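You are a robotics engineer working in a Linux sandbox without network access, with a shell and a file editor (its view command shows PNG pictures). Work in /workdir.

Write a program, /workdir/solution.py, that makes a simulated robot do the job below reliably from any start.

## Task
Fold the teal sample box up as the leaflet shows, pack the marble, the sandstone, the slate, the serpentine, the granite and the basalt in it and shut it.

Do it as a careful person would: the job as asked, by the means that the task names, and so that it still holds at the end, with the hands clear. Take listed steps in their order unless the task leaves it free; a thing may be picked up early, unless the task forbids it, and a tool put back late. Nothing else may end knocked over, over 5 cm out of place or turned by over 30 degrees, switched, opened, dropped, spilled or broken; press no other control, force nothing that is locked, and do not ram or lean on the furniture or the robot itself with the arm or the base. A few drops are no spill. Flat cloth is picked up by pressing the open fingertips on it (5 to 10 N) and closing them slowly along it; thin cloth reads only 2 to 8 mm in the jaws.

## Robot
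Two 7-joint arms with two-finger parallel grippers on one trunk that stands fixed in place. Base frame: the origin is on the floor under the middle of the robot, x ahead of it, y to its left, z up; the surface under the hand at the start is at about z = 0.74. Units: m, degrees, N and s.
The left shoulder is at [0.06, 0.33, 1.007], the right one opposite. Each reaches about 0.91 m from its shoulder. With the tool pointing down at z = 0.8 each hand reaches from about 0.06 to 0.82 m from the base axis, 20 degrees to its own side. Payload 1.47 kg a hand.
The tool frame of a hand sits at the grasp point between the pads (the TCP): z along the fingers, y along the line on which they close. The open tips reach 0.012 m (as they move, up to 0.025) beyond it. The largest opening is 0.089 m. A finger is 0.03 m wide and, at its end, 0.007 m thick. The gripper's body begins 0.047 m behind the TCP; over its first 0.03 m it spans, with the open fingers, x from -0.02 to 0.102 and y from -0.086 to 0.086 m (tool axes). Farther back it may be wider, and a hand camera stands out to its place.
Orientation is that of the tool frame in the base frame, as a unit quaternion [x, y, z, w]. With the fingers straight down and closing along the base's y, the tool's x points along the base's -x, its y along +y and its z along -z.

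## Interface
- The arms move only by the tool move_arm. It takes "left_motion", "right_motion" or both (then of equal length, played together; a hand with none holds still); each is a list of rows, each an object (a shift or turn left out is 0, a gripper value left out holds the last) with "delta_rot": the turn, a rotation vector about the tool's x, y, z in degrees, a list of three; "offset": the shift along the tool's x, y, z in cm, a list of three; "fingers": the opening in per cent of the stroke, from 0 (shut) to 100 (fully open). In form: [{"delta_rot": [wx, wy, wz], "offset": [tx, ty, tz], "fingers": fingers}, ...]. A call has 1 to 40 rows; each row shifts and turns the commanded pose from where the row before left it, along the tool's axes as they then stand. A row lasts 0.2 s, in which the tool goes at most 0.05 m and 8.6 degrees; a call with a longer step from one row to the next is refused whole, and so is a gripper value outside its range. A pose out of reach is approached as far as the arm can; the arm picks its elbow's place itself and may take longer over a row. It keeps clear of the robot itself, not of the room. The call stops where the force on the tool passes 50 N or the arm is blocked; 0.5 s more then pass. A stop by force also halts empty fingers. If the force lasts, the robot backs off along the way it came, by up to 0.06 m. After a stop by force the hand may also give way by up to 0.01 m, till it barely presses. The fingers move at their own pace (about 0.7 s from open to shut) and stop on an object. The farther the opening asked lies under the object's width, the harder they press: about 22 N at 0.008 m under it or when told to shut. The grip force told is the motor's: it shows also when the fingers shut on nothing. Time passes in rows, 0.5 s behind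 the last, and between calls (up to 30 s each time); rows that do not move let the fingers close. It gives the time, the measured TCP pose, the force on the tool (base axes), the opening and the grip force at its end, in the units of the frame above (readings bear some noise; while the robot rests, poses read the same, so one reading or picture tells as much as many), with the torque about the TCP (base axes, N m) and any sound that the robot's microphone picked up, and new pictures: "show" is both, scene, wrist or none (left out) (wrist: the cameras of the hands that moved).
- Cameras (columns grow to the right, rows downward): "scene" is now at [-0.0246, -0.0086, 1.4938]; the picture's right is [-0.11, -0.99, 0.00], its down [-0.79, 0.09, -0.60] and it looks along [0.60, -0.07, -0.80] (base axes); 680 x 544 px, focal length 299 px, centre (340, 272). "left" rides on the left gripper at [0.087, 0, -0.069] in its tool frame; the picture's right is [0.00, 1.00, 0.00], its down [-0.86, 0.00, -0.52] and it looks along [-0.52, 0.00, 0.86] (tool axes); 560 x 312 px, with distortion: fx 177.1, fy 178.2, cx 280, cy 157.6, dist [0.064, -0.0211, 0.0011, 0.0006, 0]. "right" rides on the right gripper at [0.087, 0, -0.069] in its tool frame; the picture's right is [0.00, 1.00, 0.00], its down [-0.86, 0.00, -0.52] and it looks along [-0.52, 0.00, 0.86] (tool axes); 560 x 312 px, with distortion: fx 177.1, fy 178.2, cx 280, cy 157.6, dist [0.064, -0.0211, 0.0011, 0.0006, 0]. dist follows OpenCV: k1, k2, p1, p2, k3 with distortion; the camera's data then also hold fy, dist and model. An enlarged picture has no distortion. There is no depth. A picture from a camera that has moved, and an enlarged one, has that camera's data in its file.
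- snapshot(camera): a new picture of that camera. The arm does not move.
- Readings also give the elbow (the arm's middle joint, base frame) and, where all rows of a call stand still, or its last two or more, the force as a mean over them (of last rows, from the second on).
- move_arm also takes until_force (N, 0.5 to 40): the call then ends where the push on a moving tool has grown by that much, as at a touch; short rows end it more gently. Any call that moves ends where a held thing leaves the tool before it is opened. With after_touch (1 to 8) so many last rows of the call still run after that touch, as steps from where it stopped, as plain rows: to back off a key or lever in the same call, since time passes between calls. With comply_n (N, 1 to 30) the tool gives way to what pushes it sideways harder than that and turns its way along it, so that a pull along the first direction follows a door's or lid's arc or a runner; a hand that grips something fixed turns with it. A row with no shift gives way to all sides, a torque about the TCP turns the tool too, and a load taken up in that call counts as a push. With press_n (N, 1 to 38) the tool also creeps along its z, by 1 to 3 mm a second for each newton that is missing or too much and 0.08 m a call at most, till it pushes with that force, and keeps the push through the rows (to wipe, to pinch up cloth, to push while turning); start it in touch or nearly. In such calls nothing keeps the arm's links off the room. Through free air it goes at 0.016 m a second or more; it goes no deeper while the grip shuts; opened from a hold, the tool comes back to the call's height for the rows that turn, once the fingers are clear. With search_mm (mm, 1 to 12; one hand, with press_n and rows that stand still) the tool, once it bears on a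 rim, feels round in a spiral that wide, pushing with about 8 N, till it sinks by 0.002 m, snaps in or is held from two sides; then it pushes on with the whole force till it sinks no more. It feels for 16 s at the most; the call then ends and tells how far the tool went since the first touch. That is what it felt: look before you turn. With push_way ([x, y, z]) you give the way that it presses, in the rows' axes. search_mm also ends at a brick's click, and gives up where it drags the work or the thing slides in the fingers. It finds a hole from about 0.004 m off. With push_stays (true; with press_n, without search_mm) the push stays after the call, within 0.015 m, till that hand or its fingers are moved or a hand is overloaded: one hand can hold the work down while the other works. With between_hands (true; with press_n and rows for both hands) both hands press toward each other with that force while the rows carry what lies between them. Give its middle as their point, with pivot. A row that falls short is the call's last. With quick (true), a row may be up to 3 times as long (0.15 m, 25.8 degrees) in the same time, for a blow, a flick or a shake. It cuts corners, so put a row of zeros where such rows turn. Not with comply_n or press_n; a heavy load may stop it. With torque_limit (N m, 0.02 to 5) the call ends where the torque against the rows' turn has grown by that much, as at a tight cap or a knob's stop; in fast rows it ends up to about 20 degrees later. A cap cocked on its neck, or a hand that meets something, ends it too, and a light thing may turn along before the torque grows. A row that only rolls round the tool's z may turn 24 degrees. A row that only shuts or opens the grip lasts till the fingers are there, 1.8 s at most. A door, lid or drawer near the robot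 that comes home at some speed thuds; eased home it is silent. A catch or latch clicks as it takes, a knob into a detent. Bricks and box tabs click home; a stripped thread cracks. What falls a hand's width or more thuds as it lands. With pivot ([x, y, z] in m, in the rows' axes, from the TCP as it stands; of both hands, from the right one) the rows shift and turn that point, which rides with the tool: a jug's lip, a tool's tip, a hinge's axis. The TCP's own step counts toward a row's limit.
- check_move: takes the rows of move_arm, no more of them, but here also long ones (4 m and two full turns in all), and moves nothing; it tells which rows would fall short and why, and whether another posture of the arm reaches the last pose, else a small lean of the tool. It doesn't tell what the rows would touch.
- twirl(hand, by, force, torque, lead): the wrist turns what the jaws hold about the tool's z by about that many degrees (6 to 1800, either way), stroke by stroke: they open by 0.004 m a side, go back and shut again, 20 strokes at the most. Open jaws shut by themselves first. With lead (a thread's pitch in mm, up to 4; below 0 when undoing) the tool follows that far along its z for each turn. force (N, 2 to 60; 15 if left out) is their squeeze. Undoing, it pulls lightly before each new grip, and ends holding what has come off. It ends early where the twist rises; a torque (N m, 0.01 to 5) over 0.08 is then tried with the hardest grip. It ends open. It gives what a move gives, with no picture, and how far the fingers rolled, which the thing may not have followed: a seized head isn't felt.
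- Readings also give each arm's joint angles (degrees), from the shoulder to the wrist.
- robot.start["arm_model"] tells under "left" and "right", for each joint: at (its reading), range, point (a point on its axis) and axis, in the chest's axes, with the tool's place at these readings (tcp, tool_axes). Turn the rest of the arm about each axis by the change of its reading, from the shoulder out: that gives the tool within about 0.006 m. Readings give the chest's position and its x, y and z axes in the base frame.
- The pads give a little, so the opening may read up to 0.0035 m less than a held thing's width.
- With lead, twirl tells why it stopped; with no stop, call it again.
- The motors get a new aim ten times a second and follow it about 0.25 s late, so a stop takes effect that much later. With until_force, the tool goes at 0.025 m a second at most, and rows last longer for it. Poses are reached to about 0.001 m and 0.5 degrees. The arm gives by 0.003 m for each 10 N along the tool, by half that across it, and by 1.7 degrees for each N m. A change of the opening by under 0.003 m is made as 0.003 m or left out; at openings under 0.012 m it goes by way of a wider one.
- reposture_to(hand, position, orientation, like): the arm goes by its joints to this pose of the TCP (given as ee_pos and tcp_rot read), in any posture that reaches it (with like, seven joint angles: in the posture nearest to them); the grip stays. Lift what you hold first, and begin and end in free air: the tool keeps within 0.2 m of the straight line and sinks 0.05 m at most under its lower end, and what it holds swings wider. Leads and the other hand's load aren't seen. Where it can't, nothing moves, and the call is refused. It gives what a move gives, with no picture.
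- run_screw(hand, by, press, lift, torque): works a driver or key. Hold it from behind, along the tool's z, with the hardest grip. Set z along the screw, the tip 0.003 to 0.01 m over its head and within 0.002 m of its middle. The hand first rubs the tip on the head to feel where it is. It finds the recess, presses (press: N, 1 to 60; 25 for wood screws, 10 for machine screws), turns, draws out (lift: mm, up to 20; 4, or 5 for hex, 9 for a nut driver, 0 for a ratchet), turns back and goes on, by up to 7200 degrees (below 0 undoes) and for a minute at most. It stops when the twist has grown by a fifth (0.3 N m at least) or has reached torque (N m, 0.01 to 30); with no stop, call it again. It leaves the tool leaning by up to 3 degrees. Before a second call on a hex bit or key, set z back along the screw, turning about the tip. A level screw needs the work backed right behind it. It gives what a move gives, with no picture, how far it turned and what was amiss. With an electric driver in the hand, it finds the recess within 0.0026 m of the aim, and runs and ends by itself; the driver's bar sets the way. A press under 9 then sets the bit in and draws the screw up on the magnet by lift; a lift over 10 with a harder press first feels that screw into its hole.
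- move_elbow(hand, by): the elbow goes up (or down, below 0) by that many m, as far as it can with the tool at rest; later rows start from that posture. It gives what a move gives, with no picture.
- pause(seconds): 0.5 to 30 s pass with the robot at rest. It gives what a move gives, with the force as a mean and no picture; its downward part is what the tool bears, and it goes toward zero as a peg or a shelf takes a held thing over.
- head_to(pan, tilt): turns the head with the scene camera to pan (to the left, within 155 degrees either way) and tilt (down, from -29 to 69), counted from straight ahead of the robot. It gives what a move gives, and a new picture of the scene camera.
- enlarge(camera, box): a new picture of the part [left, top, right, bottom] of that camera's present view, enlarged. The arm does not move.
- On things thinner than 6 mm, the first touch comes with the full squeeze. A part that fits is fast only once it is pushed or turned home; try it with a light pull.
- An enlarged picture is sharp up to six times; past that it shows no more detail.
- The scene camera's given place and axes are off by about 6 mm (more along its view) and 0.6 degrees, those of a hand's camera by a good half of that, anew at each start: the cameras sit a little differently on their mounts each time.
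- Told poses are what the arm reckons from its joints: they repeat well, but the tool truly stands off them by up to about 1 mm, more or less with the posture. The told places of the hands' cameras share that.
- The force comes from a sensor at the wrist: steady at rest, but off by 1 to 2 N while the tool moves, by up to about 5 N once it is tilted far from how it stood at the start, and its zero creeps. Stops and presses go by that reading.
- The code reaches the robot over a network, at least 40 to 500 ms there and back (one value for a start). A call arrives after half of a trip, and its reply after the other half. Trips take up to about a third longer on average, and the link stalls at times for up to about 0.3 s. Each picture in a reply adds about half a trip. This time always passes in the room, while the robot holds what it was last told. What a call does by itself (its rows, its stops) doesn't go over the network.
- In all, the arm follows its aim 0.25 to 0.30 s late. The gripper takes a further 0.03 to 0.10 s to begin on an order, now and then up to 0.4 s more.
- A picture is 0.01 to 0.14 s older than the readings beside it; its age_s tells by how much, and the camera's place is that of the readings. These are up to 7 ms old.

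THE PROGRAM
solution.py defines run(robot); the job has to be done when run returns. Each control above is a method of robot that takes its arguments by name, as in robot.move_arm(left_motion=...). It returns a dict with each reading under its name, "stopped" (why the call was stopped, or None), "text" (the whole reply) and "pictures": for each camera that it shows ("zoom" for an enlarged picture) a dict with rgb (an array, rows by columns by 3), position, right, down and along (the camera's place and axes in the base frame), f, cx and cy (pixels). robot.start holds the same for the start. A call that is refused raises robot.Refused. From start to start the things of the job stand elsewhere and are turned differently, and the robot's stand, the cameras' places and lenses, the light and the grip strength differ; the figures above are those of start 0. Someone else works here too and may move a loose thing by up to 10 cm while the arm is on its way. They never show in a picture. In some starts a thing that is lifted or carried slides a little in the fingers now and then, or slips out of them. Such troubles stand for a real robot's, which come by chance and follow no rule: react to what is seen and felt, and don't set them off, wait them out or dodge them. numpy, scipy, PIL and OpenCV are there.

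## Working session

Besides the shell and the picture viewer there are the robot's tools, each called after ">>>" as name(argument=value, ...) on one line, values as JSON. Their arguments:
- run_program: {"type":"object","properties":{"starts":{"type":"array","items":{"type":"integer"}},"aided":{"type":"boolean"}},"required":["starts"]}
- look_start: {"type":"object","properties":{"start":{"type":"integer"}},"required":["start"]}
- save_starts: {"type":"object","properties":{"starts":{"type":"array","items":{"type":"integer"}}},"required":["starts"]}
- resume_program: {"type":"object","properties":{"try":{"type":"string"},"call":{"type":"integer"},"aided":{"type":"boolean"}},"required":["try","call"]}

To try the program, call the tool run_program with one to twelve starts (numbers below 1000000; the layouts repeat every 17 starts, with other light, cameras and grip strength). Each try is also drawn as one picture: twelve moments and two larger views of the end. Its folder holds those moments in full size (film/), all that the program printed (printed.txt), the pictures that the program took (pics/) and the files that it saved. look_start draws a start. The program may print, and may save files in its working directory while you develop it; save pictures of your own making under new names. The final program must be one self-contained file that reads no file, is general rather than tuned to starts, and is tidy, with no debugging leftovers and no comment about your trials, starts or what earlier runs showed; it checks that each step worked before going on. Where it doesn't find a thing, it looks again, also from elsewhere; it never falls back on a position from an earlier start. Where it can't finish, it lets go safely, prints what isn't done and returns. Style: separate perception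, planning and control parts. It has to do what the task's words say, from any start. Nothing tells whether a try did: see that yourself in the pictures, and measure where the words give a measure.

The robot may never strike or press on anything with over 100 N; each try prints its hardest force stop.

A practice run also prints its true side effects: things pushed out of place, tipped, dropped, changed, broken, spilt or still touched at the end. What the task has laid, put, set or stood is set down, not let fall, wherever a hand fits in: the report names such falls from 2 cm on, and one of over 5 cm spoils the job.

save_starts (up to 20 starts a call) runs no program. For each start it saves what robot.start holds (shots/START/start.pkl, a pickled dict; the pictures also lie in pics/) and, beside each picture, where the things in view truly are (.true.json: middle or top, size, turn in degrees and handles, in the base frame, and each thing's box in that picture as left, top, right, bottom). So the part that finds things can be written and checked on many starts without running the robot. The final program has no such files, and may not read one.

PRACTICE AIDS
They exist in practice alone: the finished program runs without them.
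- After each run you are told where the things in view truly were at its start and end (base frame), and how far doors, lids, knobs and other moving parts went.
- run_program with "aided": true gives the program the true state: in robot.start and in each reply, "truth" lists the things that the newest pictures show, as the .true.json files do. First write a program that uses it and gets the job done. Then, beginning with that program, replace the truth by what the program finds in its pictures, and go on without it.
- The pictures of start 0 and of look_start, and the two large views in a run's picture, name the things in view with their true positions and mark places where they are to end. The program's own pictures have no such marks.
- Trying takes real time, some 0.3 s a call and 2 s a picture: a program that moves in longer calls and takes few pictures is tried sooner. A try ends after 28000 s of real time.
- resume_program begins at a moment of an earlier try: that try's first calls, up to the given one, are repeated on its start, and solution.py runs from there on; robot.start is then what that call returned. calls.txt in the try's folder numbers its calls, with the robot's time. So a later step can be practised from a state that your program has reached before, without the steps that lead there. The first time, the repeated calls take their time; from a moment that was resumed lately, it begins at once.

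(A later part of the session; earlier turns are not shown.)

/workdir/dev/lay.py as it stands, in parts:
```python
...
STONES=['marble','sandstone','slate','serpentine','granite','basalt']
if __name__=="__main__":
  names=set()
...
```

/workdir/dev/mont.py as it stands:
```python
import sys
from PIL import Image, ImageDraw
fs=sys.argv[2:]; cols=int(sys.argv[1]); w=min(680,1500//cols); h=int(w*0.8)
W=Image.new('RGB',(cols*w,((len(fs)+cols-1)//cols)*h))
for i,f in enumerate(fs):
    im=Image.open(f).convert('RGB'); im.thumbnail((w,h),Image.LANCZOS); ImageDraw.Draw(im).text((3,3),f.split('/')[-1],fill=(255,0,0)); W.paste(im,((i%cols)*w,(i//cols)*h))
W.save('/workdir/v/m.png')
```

>>> run_program(starts=[0], aided=true)

```text
start 0: the program ran to its end; ended at 40 s after 20 calls; force stops 0; side effects: none; picture: runs/048_start0/film.png
truly, at the start (base frame, m): teal sample box middle [0.529, -0.088, 0.741], turned -84.0 degrees; marble middle [0.521, 0.16, 0.75], turned -40.0 degrees; teal sample box inside top [0.531, -0.088, 0.743], turned -84.0 degrees; sandstone middle [0.584, -0.371, 0.75], turned -15.0 degrees; slate middle [0.697, -0.277, 0.75], turned 101.0 degrees; serpentine middle [0.545, 0.295, 0.75], turned 49.0 degrees; granite middle [0.441, 0.14, 0.75], turned 69.0 degrees; basalt middle [0.435, -0.288, 0.75], turned -105.0 degrees; teal sample box left front ear middle [0.422, 0.038, 0.741], turned to -0.0 degrees (shut 90.0, open 0.0); teal sample box left side middle [0.514, 0.048, 0.741], turned to 0.0 degrees (shut 90.0, open 0.0); teal sample box right side middle [0.545, -0.224, 0.741], turned to 0.0 degrees (shut 90.0, open 0.0); teal sample box right back ear middle [0.636, -0.214, 0.741], turned to 0.0 degrees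 (shut 90.0, open 0.0); teal sample box right front ear middle [0.453, -0.234, 0.741], turned to -0.0 degrees (shut 90.0, open 0.0); teal sample box left back ear middle [0.605, 0.059, 0.741], turned to 0.0 degrees (shut 90.0, open 0.0); teal sample box front wall middle [0.438, -0.098, 0.741], turned to -0.0 degrees (shut 90.0, open 0.0); teal sample box wall top middle [0.409, -0.102, 0.741], turned to -0.0 degrees (shut 90.0, open 0.0)
truly, at the end (base frame, m): teal sample box middle [0.529, -0.088, 0.741], turned -84.0 degrees; marble middle [0.521, 0.16, 0.75], turned -40.0 degrees; teal sample box inside top [0.531, -0.088, 0.743], turned -84.0 degrees; sandstone middle [0.584, -0.371, 0.75], turned -15.0 degrees; slate middle [0.697, -0.277, 0.75], turned 101.0 degrees; serpentine middle [0.545, 0.295, 0.75], turned 49.0 degrees; granite middle [0.441, 0.14, 0.75], turned 69.0 degrees; basalt middle [0.435, -0.288, 0.75], turned -105.0 degrees; teal sample box right front ear middle [0.453, -0.234, 0.741], turned to -0.0 degrees (shut 90.0, open 0.0); teal sample box right side middle [0.545, -0.224, 0.741], turned to 0.0 degrees (shut 90.0, open 0.0); teal sample box right back ear middle [0.636, -0.214, 0.741], turned to 0.0 degrees (shut 90.0, open 0.0); teal sample box inner wall middle [0.381, -0.105, 0.741], turned to -0.0 degrees (shut 90.0, open 0.0); teal sample box wall top middle [0.409, -0.102, 0.741], turned to -0.0 degrees (shut 90.0, open 0.0); teal sample box front wall middle [0.438, -0.098, 0.741], turned to -0.0 degrees (shut 90.0, open 0.0)
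truly, parts that move: teal sample box left front ear turns from 90 (shut) to 0 (open) degrees: -0 at the start, -0 to -0 on the way, -0 at the end; teal sample box left side turns from 90 (shut) to 0 (open) degrees: 0 at the start, 0 to 0 on the way, 0 at the end; teal sample box right side turns from 90 (shut) to 0 (open) degrees: 0 at the start, 0 to 0 on the way, 0 at the end; teal sample box right back ear turns from 90 (shut) to 0 (open) degrees: 0 at the start, 0 to 0 on the way, 0 at the end; teal sample box right front ear turns from 90 (shut) to 0 (open) degrees: -0 at the start, -0 to -0 on the way, -0 at the end; teal sample box left back ear turns from 90 (shut) to 0 (open) degrees: 0 at the start, 0 to 0 on the way, 0 at the end; teal sample box front wall turns from 90 (shut) to 0 (open) degrees: -0 at the start, -0 to -0 on the way, -0 at the end; teal sample box wall top turns from 90 (shut) to 0 (open) degrees: -0 at the start, -0 to -0 on the way, -0 at the end
[1] rep left [  6. -26. -18. 135.  -8.  70.  -7.] [5.5, -25.6, -17.5, 134.9, -7.9, 69.6, -7.4]
[2] rep right [  6. -25. -18. 135.  -8.  70.  -7.] [5.4, -25.5, -17.4, 134.8, -7.7, 69.7, -7.5]
[18.5, 19.0, 33.9, 97.0, -25.9, 59.5, -27.9]
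[13.2, -4.7, 19.4, 123.8, -9.0, 48.1, -51.8]
{'position': array([-0.0246, -0.0086,  1.4938]), 'right': array([-0.1108, -0.9938,  0.    ]), 'down': array([-0.7918,  0.0883, -0.6044]), 'along': array([ 0.6006, -0.067 , -0.7967]), 'f': 1195.0, 'cx': 332.0, 'cy': 308.0, 'age_s': 0.053, 'rgb': 0}
```

```bash
cd /workdir && cat dev/rect.py; python3 - <<'E'
import pickle,numpy as np,cv2
D=pickle.load(open('runs/048_start0/cal.pkl','rb'))
for d in D: print(d['h'],{k:(np.round(v,4).tolist() if k not in('rgb','model') else '') for k,v in d['P'].items()},d['pose'])
E
python3 dev/mont.py 3 runs/048_start0/pics/0{1,2}*_{left,right}.png 2>/dev/null || (ls runs/048_start0/pics)
```

```text
exec(open('/workdir/dev/explib.py').read())
def rectify(P,c,yaw,z,ur,vr,res):
    u=np.array([np.cos(yaw),np.sin(yaw),0]); v=np.array([-u[1],u[0],0])
    U,V=np.meshgrid(np.arange(ur[1],ur[0],-res),np.arange(vr[1],vr[0],-res),indexing='ij')
    X=np.array([c[0],c[1],z])+U[...,None]*u+V[...,None]*v
    px=proj(P,X).astype(np.float32)-0.5
    return cv2.remap(P['rgb'],px[...,0],px[...,1],cv2.INTER_CUBIC)
None {'position': [-0.0246, -0.0086, 1.4938], 'right': [-0.1108, -0.9938, 0.0], 'down': [-0.7918, 0.0883, -0.6044], 'along': [0.6006, -0.067, -0.7967], 'f': 298.8, 'cx': 340.0, 'cy': 272.0, 'age_s': 0.034, 'rgb': ''} None
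None {'position': [-0.0246, -0.0086, 1.4938], 'right': [-0.1108, -0.9938, 0.0], 'down': [-0.7918, 0.0883, -0.6044], 'along': [0.6006, -0.067, -0.7967], 'f': 1195.0, 'cx': 332.0, 'cy': 308.0, 'age_s': 0.053, 'rgb': ''} None
None {'position': [-0.0246, -0.0086, 1.4938], 'right': [-0.1108, -0.9938, 0.0], 'down': [-0.7918, 0.0883, -0.6044], 'along': [0.6006, -0.067, -0.7967], 'f': 1195.0, 'cx': 704.0, 'cy': 256.0, 'age_s': 0.021, 'rgb': ''} None
None {'position': [-0.0246, -0.0086, 1.4938], 'right': [-0.1108, -0.9938, 0.0], 'down': [-0.7918, 0.0883, -0.6044], 'along': [0.6006, -0.067, -0.7967], 'f': 1195.0, 'cx': -40.0, 'cy': 324.0, 'age_s': 0.04, 'rgb': ''} None
left {'position': [0.5493, 0.0734, 1.0488], 'right': [1.0, 0.0002, -0.0019], 'down': [0.0012, -0.8575, 0.5145], 'along': [-0.0015, -0.5145, -0.8575], 'f': 177.1, 'cx': 280.0, 'cy': 157.6, 'fy': 178.2, 'dist': [0.064, -0.0211, 0.0011, 0.0006, 0.0], 'model': '', 'age_s': 0.026, 'rgb': ''} ([0.5489, -0.0129, 0.9796], [0.706, 0.708, 0.0, -0.002])
left {'position': [0.6462, 0.0661, 1.0225], 'right': [0.0021, -0.9076, 0.42], 'down': [-0.8549, 0.2163, 0.4716], 'along': [-0.5189, -0.36, -0.7753], 'f': 177.1, 'cx': 280.0, 'cy': 157.6, 'fy': 178.2, 'dist': [0.064, -0.0211, 0.0011, 0.0006, 0.0], 'model': '', 'age_s': 0.043, 'rgb': ''} ([0.5586, 0.0367, 0.9601], [0.976, -0.001, -0.001, 0.216])
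left {'position': [0.4716, -0.1702, 1.0468], 'right': [-0.9648, -0.0046, -0.263], 'down': [-0.14, 0.8553, 0.4988], 'along': [0.2226, 0.5181, -0.8258], 'f': 177.1, 'cx': 280.0, 'cy': 157.6, 'fy': 178.2, 'dist': [0.064, -0.0211, 0.0011, 0.0006, 0.0], 'model': '', 'age_s': 0.05, 'rgb': ''} ([0.489, -0.0834, 0.9802], [0.702, -0.7, 0.093, -0.094])
right {'position': [0.5484, -0.2397, 1.0476], 'right': [-1.0, -0.0019, 0.0009], 'down': [-0.0012, 0.8534, 0.5213], 'along': [-0.0018, 0.5213, -0.8534], 'f': 177.1, 'cx': 280.0, 'cy': 157.6, 'fy': 178.2, 'dist': [0.064, -0.0211, 0.0011, 0.0006, 0.0], 'model': '', 'age_s': 0.05, 'rgb': ''} ([0.5489, -0.1525, 0.9796], [-0.707, 0.707, 0.002, 0.001])
right {'position': [0.6442, -0.2324, 1.0221], 'right': [-0.0038, -0.908, -0.4192], 'down': [-0.858, -0.2124, 0.4678], 'along': [-0.5136, 0.3614, -0.7782], 'f': 177.1, 'cx': 280.0, 'cy': 157.6, 'fy': 178.2, 'dist': [0.064, -0.0211, 0.0011, 0.0006, 0.0], 'model': '', 'age_s': 0.04, 'rgb': ''} ([0.5588, -0.2031, 0.9599], [0.977, -0.002, 0.001, -0.215])
right {'position': [0.4699, 0.0045, 1.0456], 'right': [0.9651, -0.0047, 0.262], 'down': [-0.1397, -0.8554, 0.4989], 'along': [0.2217, -0.518, -0.8261], 'f': 177.1, 'cx': 280.0, 'cy': 157.6, 'fy': 178.2, 'dist': [0.064, -0.0211, 0.0011, 0.0006, 0.0], 'model': '', 'age_s': 0.027, 'rgb': ''} ([0.4884, -0.0821, 0.9796], [0.702, 0.7, 0.093, 0.094])
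000_left.json
000_left.png
000_right.json
000_right.png
000_scene.json
000_scene.png
004_scene.json
004_scene.png
005_zoom.json
005_zoom.png
006_zoom.json
006_zoom.png
007_zoom.json
007_zoom.png
010_left.json
010_left.png
012_left.json
012_left.png
015_left.json
015_left.png
019_right.json
019_right.png
021_right.json
021_right.png
024_right.json
024_right.png
```

View /workdir/v/rect.png

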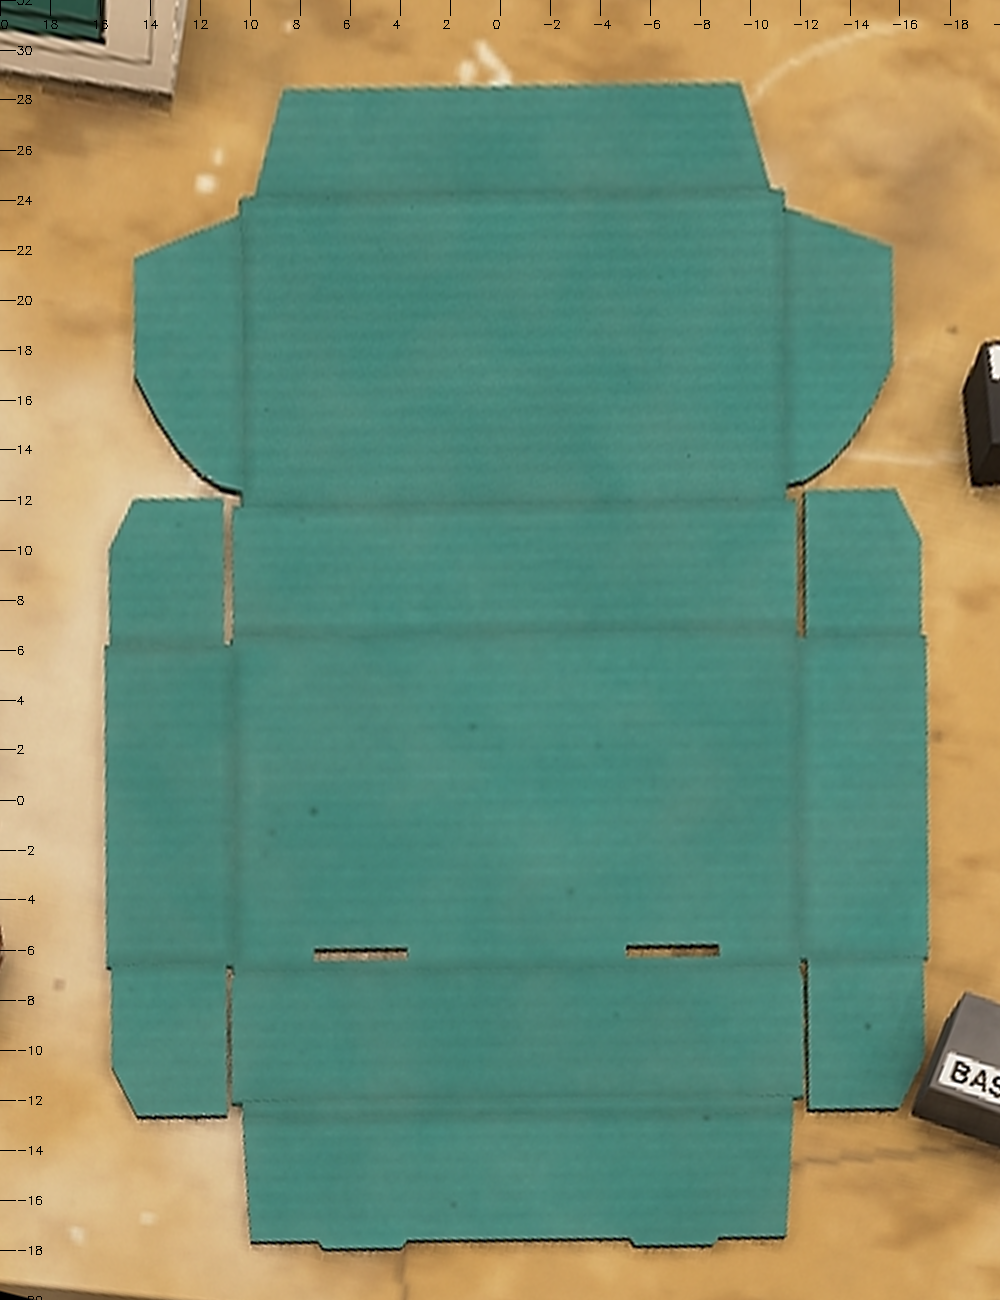

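```bash
mkdir -p /workdir/src && cd /workdir
cat > src/a_geometry.py <<'E'
"""Fold the teal sample box as the leaflet shows, pack the six stones in it and shut it.

Parts: geometry, perception, planning, control and the job itself. Lengths are in mm and angles in degrees.
The box frame has u toward the lid, v to the left and w up from the table.
"""
import itertools
import re
from collections import namedtuple

import cv2
import numpy as np
from scipy.optimize import linear_sum_assignment
from scipy.spatial.transform import Rotation

# ======================================================================================================================
# Geometry
# ======================================================================================================================

LEFT, RIGHT = 1, -1
HAND = {LEFT: "left", RIGHT: "right"}
UP = np.array([0.0, 0.0, 1.0])
TABLE_Z = 740.0

CARD = 3.0
SIDE_HINGE, EAR_HINGE, WALL_HINGE, WING_HINGE = 111.5, 63.2, 66.5, 107.0
WALL, LID, SIDE_EDGE = 51.0, 123.0, 162.5

STONES = ("marble", "sandstone", "slate", "serpentine", "granite", "basalt")
STONE_SIZE = np.array([55.0, 40.0, 20.0])

Panel = namedtuple("Panel", "parent hinge outward outline")


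class Trouble(Exception):
    """A step cannot be finished."""


def sin(angle):
    return np.sin(np.radians(angle))


def cos(angle):
    return np.cos(np.radians(angle))


def unit(vector):
    vector = np.asarray(vector, float)
    return vector / np.linalg.norm(vector, axis=-1, keepdims=True)


def turn(axis, angle):
    """The rotation matrix for an angle about an axis."""
    return cv2.Rodrigues(np.radians(angle) * np.asarray(axis, float))[0]


def angle_between(first, second):
    return np.degrees(np.arccos(np.clip((np.trace(first.T @ second) - 1) / 2, -1, 1)))


def wrap(angle, period=360.0):
    return (angle + period / 2) % period - period / 2


def blank_panels():
    """The panels of the flat blank, each after the one that it hangs on."""

    def both_halves(half):
        return np.array(half + [(u, -v) for u, v in reversed(half)], float)

    panels = {
        "floor": Panel(None, (0, 0), (1, 0), both_halves([(-66.5, 111.5), (66.5, 111.5)])),
        "front wall": Panel("floor", (-66.5, 0), (-1, 0), both_halves([(-117.5, 112), (-66.5, 112)])),
        "wall top": Panel("front wall", (-117.5, 0), (-1, 0), both_halves([(-124.5, 108), (-117.5, 108)])),
        "inner wall": Panel("wall top", (-124.5, 0), (-1, 0), both_halves(
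            [(-173.5, 45), (-176.5, 46.5), (-176.5, 78.5), (-173.5, 80), (-173.5, 106), (-124.5, 108)])),
        "back wall": Panel("floor", (66.5, 0), (1, 0), both_halves([(66.5, 112), (117.5, 112)])),
        "lid": Panel("back wall", (117.5, 0), (1, 0), both_halves([(117.5, 107.5), (240.5, 107.5)])),
        "tuck flap": Panel("lid", (240.5, 0), (1, 0), both_halves([(240.5, 102), (283, 91)])),
    }
    ear = np.array([(63.2, 115.5), (63.2, 161), (102, 161), (122, 152), (122, 115.5)])
    side = np.array([(-63.2, 111.5), (-63.2, 162.5), (63.2, 162.5), (63.2, 111.5)])
    wing = np.array([(122, 107), (123, 114), (127, 122), (137, 131), (152, 141), (170, 150), (219, 150), (236, 107)])
    for s, hand in HAND.items():
        panels[hand + " side"] = Panel("floor", (0, s * SIDE_HINGE), (0, s), side * (1, s))
        for e, end in ((-1, "front"), (1, "back")):
            panels[f"{hand} {end} ear"] = Panel(hand + " side", (e * EAR_HINGE, 0), (e, 0), ear * (e, s))
        panels[hand + " wing"] = Panel("lid", (0, s * WING_HINGE), (0, s), wing * (1.0, s))
    return panels


PANELS = blank_panels()


class Frame:
    """A place on the table, turned about the vertical."""

    def __init__(self, origin, yaw):
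        self.origin = np.array(origin, float)
        self.yaw = float(yaw)
        self.axes = turn(UP, yaw)

    def point(self, *local):
        return self.origin + self.axes @ local

    def local(self, point):
        return (point - self.origin) @ self.axes


class Box(Frame):
    """Where the box stands and how far each of its panels is folded up."""

    def __init__(self, origin, yaw, folds=None):
        super().__init__(origin, yaw)
        self.folds = dict.fromkeys(PANELS, 0.0) | (folds or {})

    def but(self, origin=None, yaw=None, folds=None):
        return Box(self.origin if origin is None else origin, self.yaw if yaw is None else yaw,
                   self.folds | (folds or {}))

    def placements(self):
        """For each panel, the rotation and shift that take its points from the flat blank to the base frame."""
        placed = {None: (self.axes, self.origin)}
        for name, panel in PANELS.items():
            axes, shift = placed[panel.parent]
            fold = turn((panel.outward[1], -panel.outward[0], 0), self.folds[name])
            hinge = np.array([*panel.hinge, CARD / 2])
            placed[name] = (axes @ fold, shift + axes @ (hinge - fold @ hinge))
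        return (np.array([placed[name][0] for name in PANELS]), np.array([placed[name][1] for name in PANELS]))

    def corners(self):
        """The corners of all panels, in the base frame."""
        return np.vstack([np.column_stack([panel.outline, np.full(len(panel.outline), CARD / 2)]) @ axes.T + shift
                          for panel, axes, shift in zip(PANELS.values(), *self.placements())])

E
cat > src/b_see.py <<'E'

# ======================================================================================================================
# Perception
# ======================================================================================================================


def sample(image, pixels):
    """The image's values at these (column, row) places, in the places' shape."""
    flat = np.clip(pixels.reshape(-1, 2), -9, 9999).astype(np.float32)
    rows = np.resize(flat, (len(flat) // 1024 + 1, 1024, 2)) if len(flat) else np.zeros((1, 1, 2), np.float32)
    values = cv2.remap(image, rows, None, cv2.INTER_LINEAR, borderMode=cv2.BORDER_REPLICATE)
    return values.reshape(-1, *image.shape[2:])[:len(flat)].reshape(pixels.shape[:-1] + image.shape[2:])


class View:
    """A picture with its camera. The mount is how far the camera sits off its told place: a shift and a turn."""

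    def __init__(self, picture, camera, mount):
        self.camera = camera
        self.rgb = np.asarray(picture["rgb"], np.float32)
        self.size = np.array(self.rgb.shape[1::-1])
        self.told_place = np.array(picture["position"]) * 1000
        told = np.column_stack([picture["right"], picture["down"], picture["along"]])
        self.told_axes = Rotation.from_matrix(told).as_matrix()
        self.focal = np.array([picture["f"], picture.get("fy", picture["f"])])
        self.centre = np.array([picture["cx"], picture["cy"]]) - 0.5
        self.dist = np.array(picture.get("dist", np.zeros(5)), float)
        self.set_mount(mount)
        red, green, blue = cv2.split(cv2.GaussianBlur(self.rgb, (0, 0), 0.7))
        self.tealness = green - 0.9 * red
        self.teal = np.clip((np.minimum(green, 1.1 * blue) - red) / (green + 15) * 5 - 0.6, 0, 1)

    def set_mount(self, mount):
        self.place = self.told_place + self.told_axes @ mount[:3]
        self.axes = self.told_axes @ turn(mount[3:], 1)

    def project(self, points):
        local = (points - self.place) @ self.axes
        x, y = np.moveaxis(local[..., :2] / np.maximum(local[..., 2:], 1), -1, 0)
        if self.dist.any():
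            k1, k2, p1, p2, k3 = self.dist
            r2 = np.minimum(x * x + y * y, 3.5)
            gain = 1 + r2 * (k1 + r2 * (k2 + r2 * k3))
            x, y = (x * gain + 2 * p1 * x * y + p2 * (r2 + 2 * x * x), y * gain + p1 * (r2 + 2 * y * y) + 2 * p2 * x * y)
        return np.stack([x, y], -1) * self.focal + self.centre

    def rays(self, pixels):
        flat = (pixels - self.centre) / self.focal
        if self.dist.any():
            flat = cv2.undistortPoints(flat.reshape(-1, 1, 2), np.eye(3), self.dist).reshape(-1, 2)
        return np.column_stack([flat, np.ones(len(flat))]) @ self.axes.T

    def on_level(self, pixels, height):
        rays = self.rays(pixels)
        return self.place + rays * ((height - self.place[2]) / np.minimum(rays[:, 2:], -0.05))

    def shows(self, pixels, margin=4):
        return np.all((pixels > margin) & (pixels < self.size - 1 - margin), axis=-1)


class CardModel:
    """Tells what a camera sees of a box: which panel a ray meets, and where teal faces end."""

    SCALE, CORNER = 4, np.array([-190.0, -175.0])

    def __init__(self):
        self.chart = np.full((490 * self.SCALE, 350 * self.SCALE), -1, np.int8)
        points, along, outward, owner = [], [], [], []
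        for index, panel in enumerate(PANELS.values()):
            outline = panel.outline
            cells = ((outline - self.CORNER) * self.SCALE - 0.5)[:, ::-1]
            cv2.fillPoly(self.chart, [np.round(cells * 16).astype(np.int32)], index, shift=4)
            sense = np.sign(cv2.contourArea(outline.astype(np.float32), True))
            for first, second in zip(outline, np.roll(outline, -1, axis=0)):
                length = np.linalg.norm(second - first)
                way = (second - first) / length
                for run in np.linspace(2, length - 2, int(length / 5)):
                    points.append(first + run * way)
                    along.append([*way, 0])
                    outward.append([sense * way[1], -sense * way[0], 0])
                    owner.append(index)
        self.points, self.along, self.outward, self.owner = map(np.array, (points, along, outward, owner))
        self.cut = self.panel_at(self.points + self.outward[:, :2]) < 0

    def panel_at(self, flat):
        cells = np.clip((flat - self.CORNER) * self.SCALE, 0, np.array(self.chart.shape) - 1).astype(int)
        return self.chart[cells[..., 0], cells[..., 1]]

    def cast(self, placements, eye, rays):
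        """For each ray, the panel that it meets first (-1 for none), whether on a face, and how far out."""
        axes, shifts = placements
        eyes = np.einsum("pij,pi->pj", axes, eye - shifts)[:, None]
        ways = rays @ axes
        rise = np.where(np.abs(ways[..., 2]) < 1e-6, 1e-6, ways[..., 2])
        near, far = np.sort([-eyes[..., 2] / rise, (CARD - eyes[..., 2]) / rise], axis=0)
        own = np.arange(len(axes))[:, None]
        face, through = (self.panel_at(eyes[..., :2] + depth[..., None] * ways[..., :2]) == own for depth in (near, far))
        depths = np.where(face, near, np.where(through, (near + far) / 2, np.inf))
        first, each = depths.argmin(0), np.arange(len(rays))
        return np.where(np.isfinite(depths[first, each]), first, -1), face[first, each], depths[first, each]

    def place(self, placements, chosen, heights):
        axes, shifts = (part[self.owner[chosen]] for part in placements)
        return np.einsum("nij,nj->ni", axes, np.column_stack([self.points[chosen], heights])) + shifts

    def outline(self, box, view, panels=None):
        """The visible points where a teal face ends: which, on what face, their pixels and their outward normals."""
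        placements = box.placements()
        chosen = np.arange(len(self.points))
        if panels is not None:
            chosen = chosen[np.isin(self.owner, [list(PANELS).index(name) for name in panels])]
        axes, shifts = (part[self.owner[chosen]] for part in placements)
        heights = np.where(np.einsum("ni,ni->n", axes[..., 2], view.place - shifts) > 0, CARD, 0)
        points = self.place(placements, chosen, heights)
        pixels = view.project(points)
        along, outward = (view.project(points + np.einsum("nij,nj->ni", axes, way[chosen])) - pixels
                          for way in (self.along, self.outward))
        normals = unit(along[:, ::-1] * (1, -1) + 1e-9)
        normals *= np.where(np.sum(normals * outward, 1) > 0, 1, -1)[:, None]
        inner, inner_face, _ = self.cast(placements, view.place, view.rays(pixels - 2.5 * normals))
        outer, outer_face, _ = self.cast(placements, view.place, view.rays(pixels + 1.8 * normals))
        ends = (outer < 0) | (self.cut[chosen] & ~outer_face & (outer == self.owner[chosen]))
        seen = view.shows(pixels) & (inner == self.owner[chosen]) & inner_face & ends
        return chosen[seen], heights[seen], pixels[seen], normals[seen]


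MODEL = CardModel()


def find_edges(view, pixels, normals, reach):
    """Where teal ends along each normal, in pixels from the given place, and how clear that edge is (0 to 1)."""
    steps = np.arange(-reach - 1.5, reach + 1.75, 0.5)
    profile = sample(view.tealness, pixels[:, None] + steps[:, None] * normals[:, None])
    drop = (profile[:, :-4] - profile[:, 4:]) / (np.maximum(profile[:, :-4], 0) + 30)
    steep = profile[:, :-4] - profile[:, 4:]
    best = (steep[:, 1:-1] * (1 - 0.4 * np.abs(steps[3:-3]) / reach)).argmax(1) + 1
    before, peak, after = (steep[np.arange(len(best)), best + k] for k in (-1, 0, 1))
    fine = np.clip((before - after) / np.minimum(2 * (before - 2 * peak + after), -1e-6), -1, 1)
    offsets = steps[2:-2][best] + 0.5 * fine
    behind = sample(view.teal, pixels + (offsets[:, None] - 2.5) * normals)
    return offsets, np.clip(drop[np.arange(len(best)), best] * 5 - 0.4, 0, 1) * np.minimum(2 * behind, 1)


def adjust(make, start, spread, views, reaches):
    """Moves the numbers from which make builds a box (and sets the views' mounts) till its outline fits the views."""
    values, spread = np.array(start, float), np.asarray(spread, float)
    for reach in reaches:
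        box = make(values)
        matches = []
        for view in views:
            chosen, heights, pixels, normals = MODEL.outline(box, view)
            offsets, clear = find_edges(view, pixels, normals, reach)
            matches.append((view, chosen, heights, pixels + offsets[:, None] * normals, normals, clear))

        def misses(trial):
            placements = make(trial).placements()
            return np.concatenate([np.sum((view.project(MODEL.place(placements, chosen, heights)) - found) * normals, 1)
                                   for view, chosen, heights, found, normals, _ in matches])

        miss = misses(values)
        slopes = np.column_stack([(misses(values + step) - miss) * 100 for step in np.diag(spread / 100)])
        clear, change = np.concatenate([match[-1] for match in matches]), np.zeros(len(values))
        for width in (reach, reach / 2, reach / 3):
            weights = clear / (1 + ((miss + slopes @ change) / width) ** 2) ** 2
            change = -np.linalg.solve(slopes.T * weights @ slopes + np.eye(len(values)),
                                      slopes.T @ (weights * miss) + (values - start) / spread)
        values += change * spread
    return make(values), values


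def support(box, view, panels=None):
    """For each visible point of the box's outline, how well the view bears it out (0 to 1)."""
    _, _, pixels, normals = MODEL.outline(box, view, panels)
    offsets, clear = find_edges(view, pixels, normals, 3)
    return clear * np.exp(-(offsets / 2) ** 2)


def search_box(box, view, shifts, turns):
    """The place and turn, out of those given, at which the box covers the view's teal best."""
    _, _, pixels, normals = MODEL.outline(box, view)
    placements, every = box.placements(), max(1, len(pixels) // 120)
    pixels, normals = pixels[::every], normals[::every]
    depths = MODEL.cast(placements, view.place, view.rays(pixels - 2.5 * normals))[2]
    margin = 9 * view.focal[0] / depths[:, None]
    rays = view.rays(np.vstack([pixels - margin * normals, pixels + margin * normals]))
    signs = np.where(MODEL.cast(placements, view.place, rays)[0] < 0, -1.0, 1.0)
    probes = box.local(view.place + rays * np.tile(depths, 2)[:, None])
    soft = cv2.GaussianBlur(view.teal, (0, 0), float(np.median(margin)) / 3)
    origins = box.origin + np.array([(x, y, 0) for x in shifts for y in shifts])
    scores = np.array([sample(soft, view.project(origins[:, None] + probes @ turn(UP, box.yaw + yaw).T)) @ signs
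                       for yaw in turns])
    best_turn, best_origin = np.unravel_index(scores.argmax(), scores.shape)
    return box.but(origins[best_origin], box.yaw + turns[best_turn])


def calibrate(box, views, mounts):
    """Finds the flat blank and the cameras' mounts together, from views of it out of different poses."""
    cameras = list(mounts)

    def make(values):
        for view in views:
            view.set_mount(values[4:].reshape(-1, 6)[cameras.index(view.camera)])
        return box.but(values[:3], values[3])

    spread = [30, 30, 5, 5] + [size for camera in cameras for size in np.repeat([6, 0.6] if camera == "scene" else [4, 0.4], 3)]
    box, values = adjust(make, np.r_[box.origin, box.yaw, np.zeros(6 * len(cameras))], spread, views, (12, 8, 5, 3, 2, 2, 2))
    return box, dict(zip(cameras, values[4:].reshape(-1, 6)))

E
cat > dev/t1.py <<'E'
import pickle,time,sys,json
exec(open('/workdir/src/a_geometry.py').read()); exec(open('/workdir/src/b_see.py').read())
np.set_printoptions(precision=2,suppress=True,linewidth=200)
def load(run):
    D=pickle.load(open(f'/workdir/runs/{run}/cal.pkl','rb')); V=[]
    for d in D:
        P=dict(d['P']); P['rgb']=cv2.imdecode(P['rgb'],1); V.append(View(P,d['h'] or 'scene',np.zeros(6)))
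    return V,D
def loadpic(f,mount=np.zeros(6),cam='scene'):
    P=json.load(open(f.replace('.png','.json'))); P['rgb']=cv2.imread(f)[...,::-1].copy(); return View(P,cam,mount)
def draw(box,view,k=2):
    im=cv2.resize(view.rgb.astype(np.uint8)[...,::-1],None,fx=k,fy=k,interpolation=cv2.INTER_CUBIC).copy()
    _,_,px,n=MODEL.outline(box,view); s=support(box,view)
    for p,q in zip(px,s): cv2.circle(im,tuple(np.round(((p+.5)*k-.5)*16).astype(int)),18,(0,255,255) if q>.4 else (0,0,255),-1,cv2.LINE_AA,4)
    return im
if __name__=="__main__":
  for run in sys.argv[1:]:
    V,D=load(run); t=time.time()
    b=Box([520,0,740],0); b=search_box(b,V[0],np.arange(-200,201,10.),np.arange(-40,41,4.)); print(b.origin,b.yaw,time.time()-t)
    b,_=adjust(lambda v:b.but([v[0],v[1],740],v[2]),[*b.origin[:2],b.yaw],[30,30,5],[V[1]],(14,8,4,2)); print(b.origin,b.yaw,time.time()-t)
    b,m=calibrate(b,[V[1]]+V[4:],dict(scene=0,left=0,right=0)); print(b.origin,b.yaw,m,time.time()-t)
    T={x['name']:x for x in D[0]['truth']}['teal sample box']; print('truth',T['centre'],T['yaw']+90)
    print([round(float(support(b,v).mean()),2) for v in [V[1]]+V[4:]])
    cv2.imwrite('/workdir/v/a.png',draw(b,V[1]))
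E
python3 dev/t1.py 048_start0
```

```text
[ 530. -100.  740.] 8.0 0.6649274826049805
[528.14 -93.58 740.  ] 6.399544098534104 0.6928403377532959
[530.   -86.95 738.92] 6.544556940938326 {'scene': array([-0.18, -1.98,  9.  , -0.2 , -0.43,  0.11]), 'left': array([-1.78, -0.05, -1.85, -0.12,  0.13,  0.25]), 'right': array([-0.4 ,  0.06,  5.91, -0.25,  0.11,  0.04])} 1.1073391437530518
truth [0.529, -0.088, 0.741] 6.0
[0.91, 0.87, 0.9, 0.92, 0.87, 0.91, 0.92]
```

View /workdir/v/a.png

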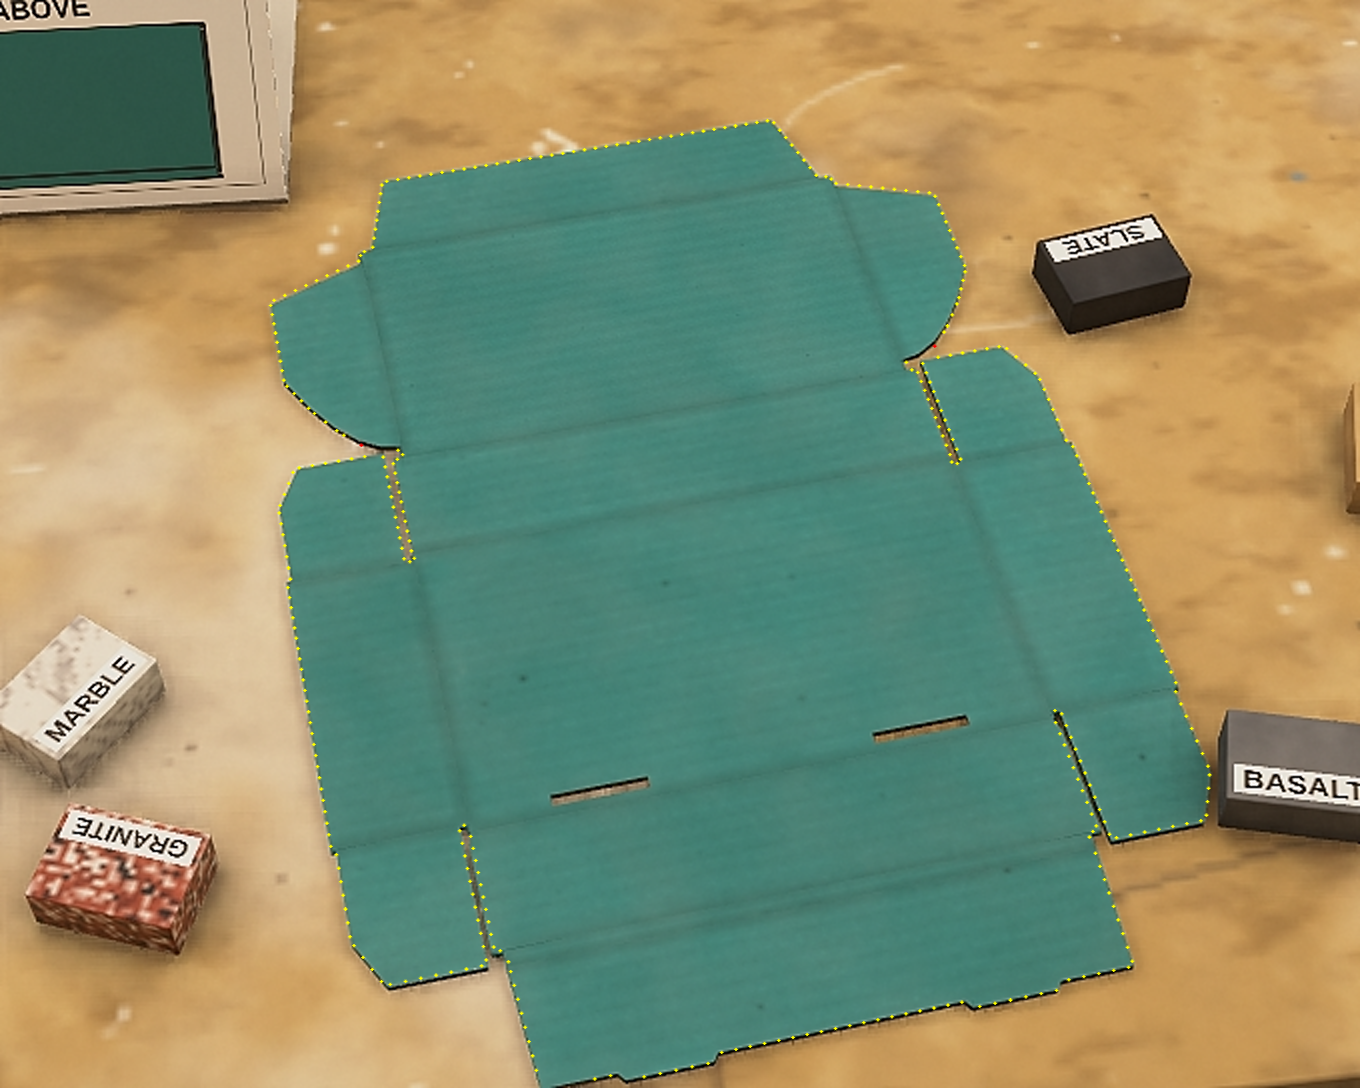

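```bash
cd /workdir && cat > dev/t2.py <<'E'
exec(open('/workdir/dev/t1.py').read().split('if __name__')[0])
R={}
for k in (0,1,4,8,12,16):
    v0=loadpic(f'/workdir/runs/046_start{k}/pics/004_scene.png'); v=loadpic(f'/workdir/runs/046_start{k}/pics/005_zoom.png')
    b=search_box(Box([520,0,740],0),v0,np.arange(-200,201,10.),np.arange(-40,41,4.))
    b,_=adjust(lambda x:b.but([x[0],x[1],740],x[2]),[*b.origin[:2],b.yaw],[30,30,5],[v],(14,8,4,2))
    b,m=calibrate(b,[v],dict(scene=0)); print(k,b.origin,round(b.yaw,2),m,support(b,v).mean().round(2))
    ch,h,px,n=MODEL.outline(b,v); off,cl=find_edges(v,px,n,3)
    X=b.local(v.on_level(px+off[:,None]*n,b.origin[2]+3)); d=np.sum((X[:,:2]-MODEL.points[ch])*MODEL.outward[ch,:2],1)
    for c,e,w in zip(ch,d,cl):
        if w>.5: R.setdefault(c,[]).append(e)
G={}
for c,e in R.items():
    key=(list(PANELS)[MODEL.owner[c]],tuple(np.round(MODEL.outward[c,:2],2)+0),round(float(MODEL.points[c]@MODEL.outward[c,:2])))
    G.setdefault(key,[]).append((c,np.median(e)))
for k,e in sorted(G.items(),key=lambda t:(t[0][0].replace('left ','').replace('right ',''),t[0][2])):
    e.sort(); print(k[0],np.array(k[1]),MODEL.points[e[0][0]].round(),np.array([np.median([y for _,y in c]) for c in np.array_split(np.array(e),min(3,len(e)))]))
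E
python3 dev/t2.py
```

```text
0 [522.89 -88.4  741.98] 6.35 {'scene': array([ 0.18,  1.53,  2.41, -0.2 , -0.31,  0.26])} 0.91
1 [522.99 166.18 738.86] -16.96 {'scene': array([ 0.19, -0.53, -1.66,  0.8 , -0.32,  0.26])} 0.9
4 [522.35 127.55 735.91] 26.2 {'scene': array([ 0.09, -3.85, -4.45, -0.68, -0.1 ,  0.1 ])} 0.9
8 [580.21  38.06 740.37] 25.62 {'scene': array([-0.13,  0.34,  0.41,  0.02,  0.19, -0.18])} 0.9
12 [597.16  72.86 735.38] -25.54 {'scene': array([-0.02, -4.72, -4.7 , -0.21, -0.1 ,  0.1 ])} 0.92
16 [428.69 -11.02 742.04] -0.25 {'scene': array([-0.25,  1.89,  2.27, -0.17,  0.27, -0.3 ])} 0.87
left back ear [ 0. -1.] [120. 116.] [0.27 0.25 0.22]
right back ear [0. 1.] [ 120. -116.] [0.44 0.4  0.42]
left back ear [1. 0.] [122. 150.] [-0.6  -0.44 -0.49]
right back ear [1. 0.] [ 122. -150.] [-0.36 -0.26 -0.18]
left back ear [0. 1.] [ 65. 161.] [-0.35 -0.28 -0.26]
right back ear [ 0. -1.] [  65. -161.] [-0.36 -0.2  -0.32]
left back ear [0.41 0.91] [104. 160.] [-0.57 -1.09 -1.17]
right back ear [ 0.41 -0.91] [ 104. -160.] [-0.54 -0.9  -1.25]
back wall [0. 1.] [ 68. 112.] [-0.35 -0.3  -0.26]
back wall [ 0. -1.] [ 116. -112.] [-0.41 -0.37 -0.47]
back wall [1. 0.] [118. 110.] [0.33 0.57]
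floor [0. 1.] [ 64. 112.] [0.46]
floor [ 0. -1.] [  64. -112.] [0.49]
left front ear [ 0. -1.] [-120.  116.] [0.05 0.04 0.08]
right front ear [0. 1.] [-120. -116.] [0.15 0.05 0.12]
left front ear [-1.  0.] [-122.  150.] [0.98 1.06 1.  ]
right front ear [-1.  0.] [-122. -150.] [0.99 1.08 1.09]
left front ear [0. 1.] [-65. 161.] [-0.14 -0.13 -0.12]
right front ear [ 0. -1.] [ -65. -161.] [-0.08 -0.06 -0.1 ]
left front ear [-0.41  0.91] [-104.  160.] [ 0.18 -0.26 -0.4 ]
right front ear [-0.41 -0.91] [-104. -160.] [ 0.12 -0.14 -0.4 ]
front wall [0. 1.] [-116.  112.] [1.08 1.09 1.05]
front wall [ 0. -1.] [ -68. -112.] [0.89 0.9  0.95]
front wall [-1.  0.] [-118. -110.] [1.05 1.17]
inner wall [-0.04  1.  ] [-172.  106.] [0.23 0.5  0.89]
inner wall [-0.04 -1.  ] [-126. -108.] [0.82 0.51 0.14]
inner wall [-1.  0.] [-174.   82.] [ 0.   -0.01 -0.05]
inner wall [-1.  0.] [-176.   48.] [-0.12 -0.08  0.02]
lid [0. 1.] [120. 108.] [0.2  0.08]
lid [ 0. -1.] [ 238. -108.] [0.24 0.36]
lid [1. 0.] [240. 106.] [-0.15  0.04]
left side [-1.  0.] [-63. 114.] [0.74]
left side [1. 0.] [ 63. 114.] [0.15]
right side [-1.  0.] [ -63. -114.] [0.95]
right side [1. 0.] [  63. -160.] [0.57 0.6 ]
left side [0. 1.] [-61. 162.] [0.18 0.2  0.1 ]
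right side [ 0. -1.] [ -61. -162.] [0.31 0.23 0.19]
tuck flap [0.25 0.97] [242. 101.] [ 0.11 -0.09 -0.37]
tuck flap [ 0.25 -0.97] [281. -92.] [-0.39  0.    0.23]
tuck flap [1. 0.] [283.  89.] [0.09 0.22 0.12]
wall top [0. 1.] [-122.  108.] [1.04]
wall top [ 0. -1.] [-120. -108.] [1.2]
left wing [-0.99  0.14] [122. 109.] [-1.85]
right wing [-0.99 -0.14] [ 122. -109.] [-1.88]
left wing [-0.89  0.45] [124. 116.] [-2.29]
right wing [-0.89 -0.45] [ 124. -116.] [-2.11]
left wing [-0.67  0.74] [128. 123.] [-2.17 -1.34]
right wing [-0.67 -0.74] [ 128. -123.] [-1.97 -1.3 ]
left wing [-0.55  0.83] [139. 132.] [-0.99 -0.65 -0.74]
right wing [-0.55 -0.83] [ 139. -132.] [-1.02 -0.69 -0.81]
left wing [-0.45  0.89] [154. 142.] [-0.47 -0.4  -0.47]
right wing [-0.45 -0.89] [ 154. -142.] [-0.57 -0.36 -0.5 ]
left wing [0. 1.] [172. 150.] [0.04 0.09 0.08]
right wing [ 0. -1.] [ 172. -150.] [0.03 0.12 0.13]
left wing [0.93 0.37] [220. 148.] [-1.64 -1.62 -1.73]
right wing [ 0.93 -0.37] [ 220. -148.] [-1.49 -1.56 -1.77]
```

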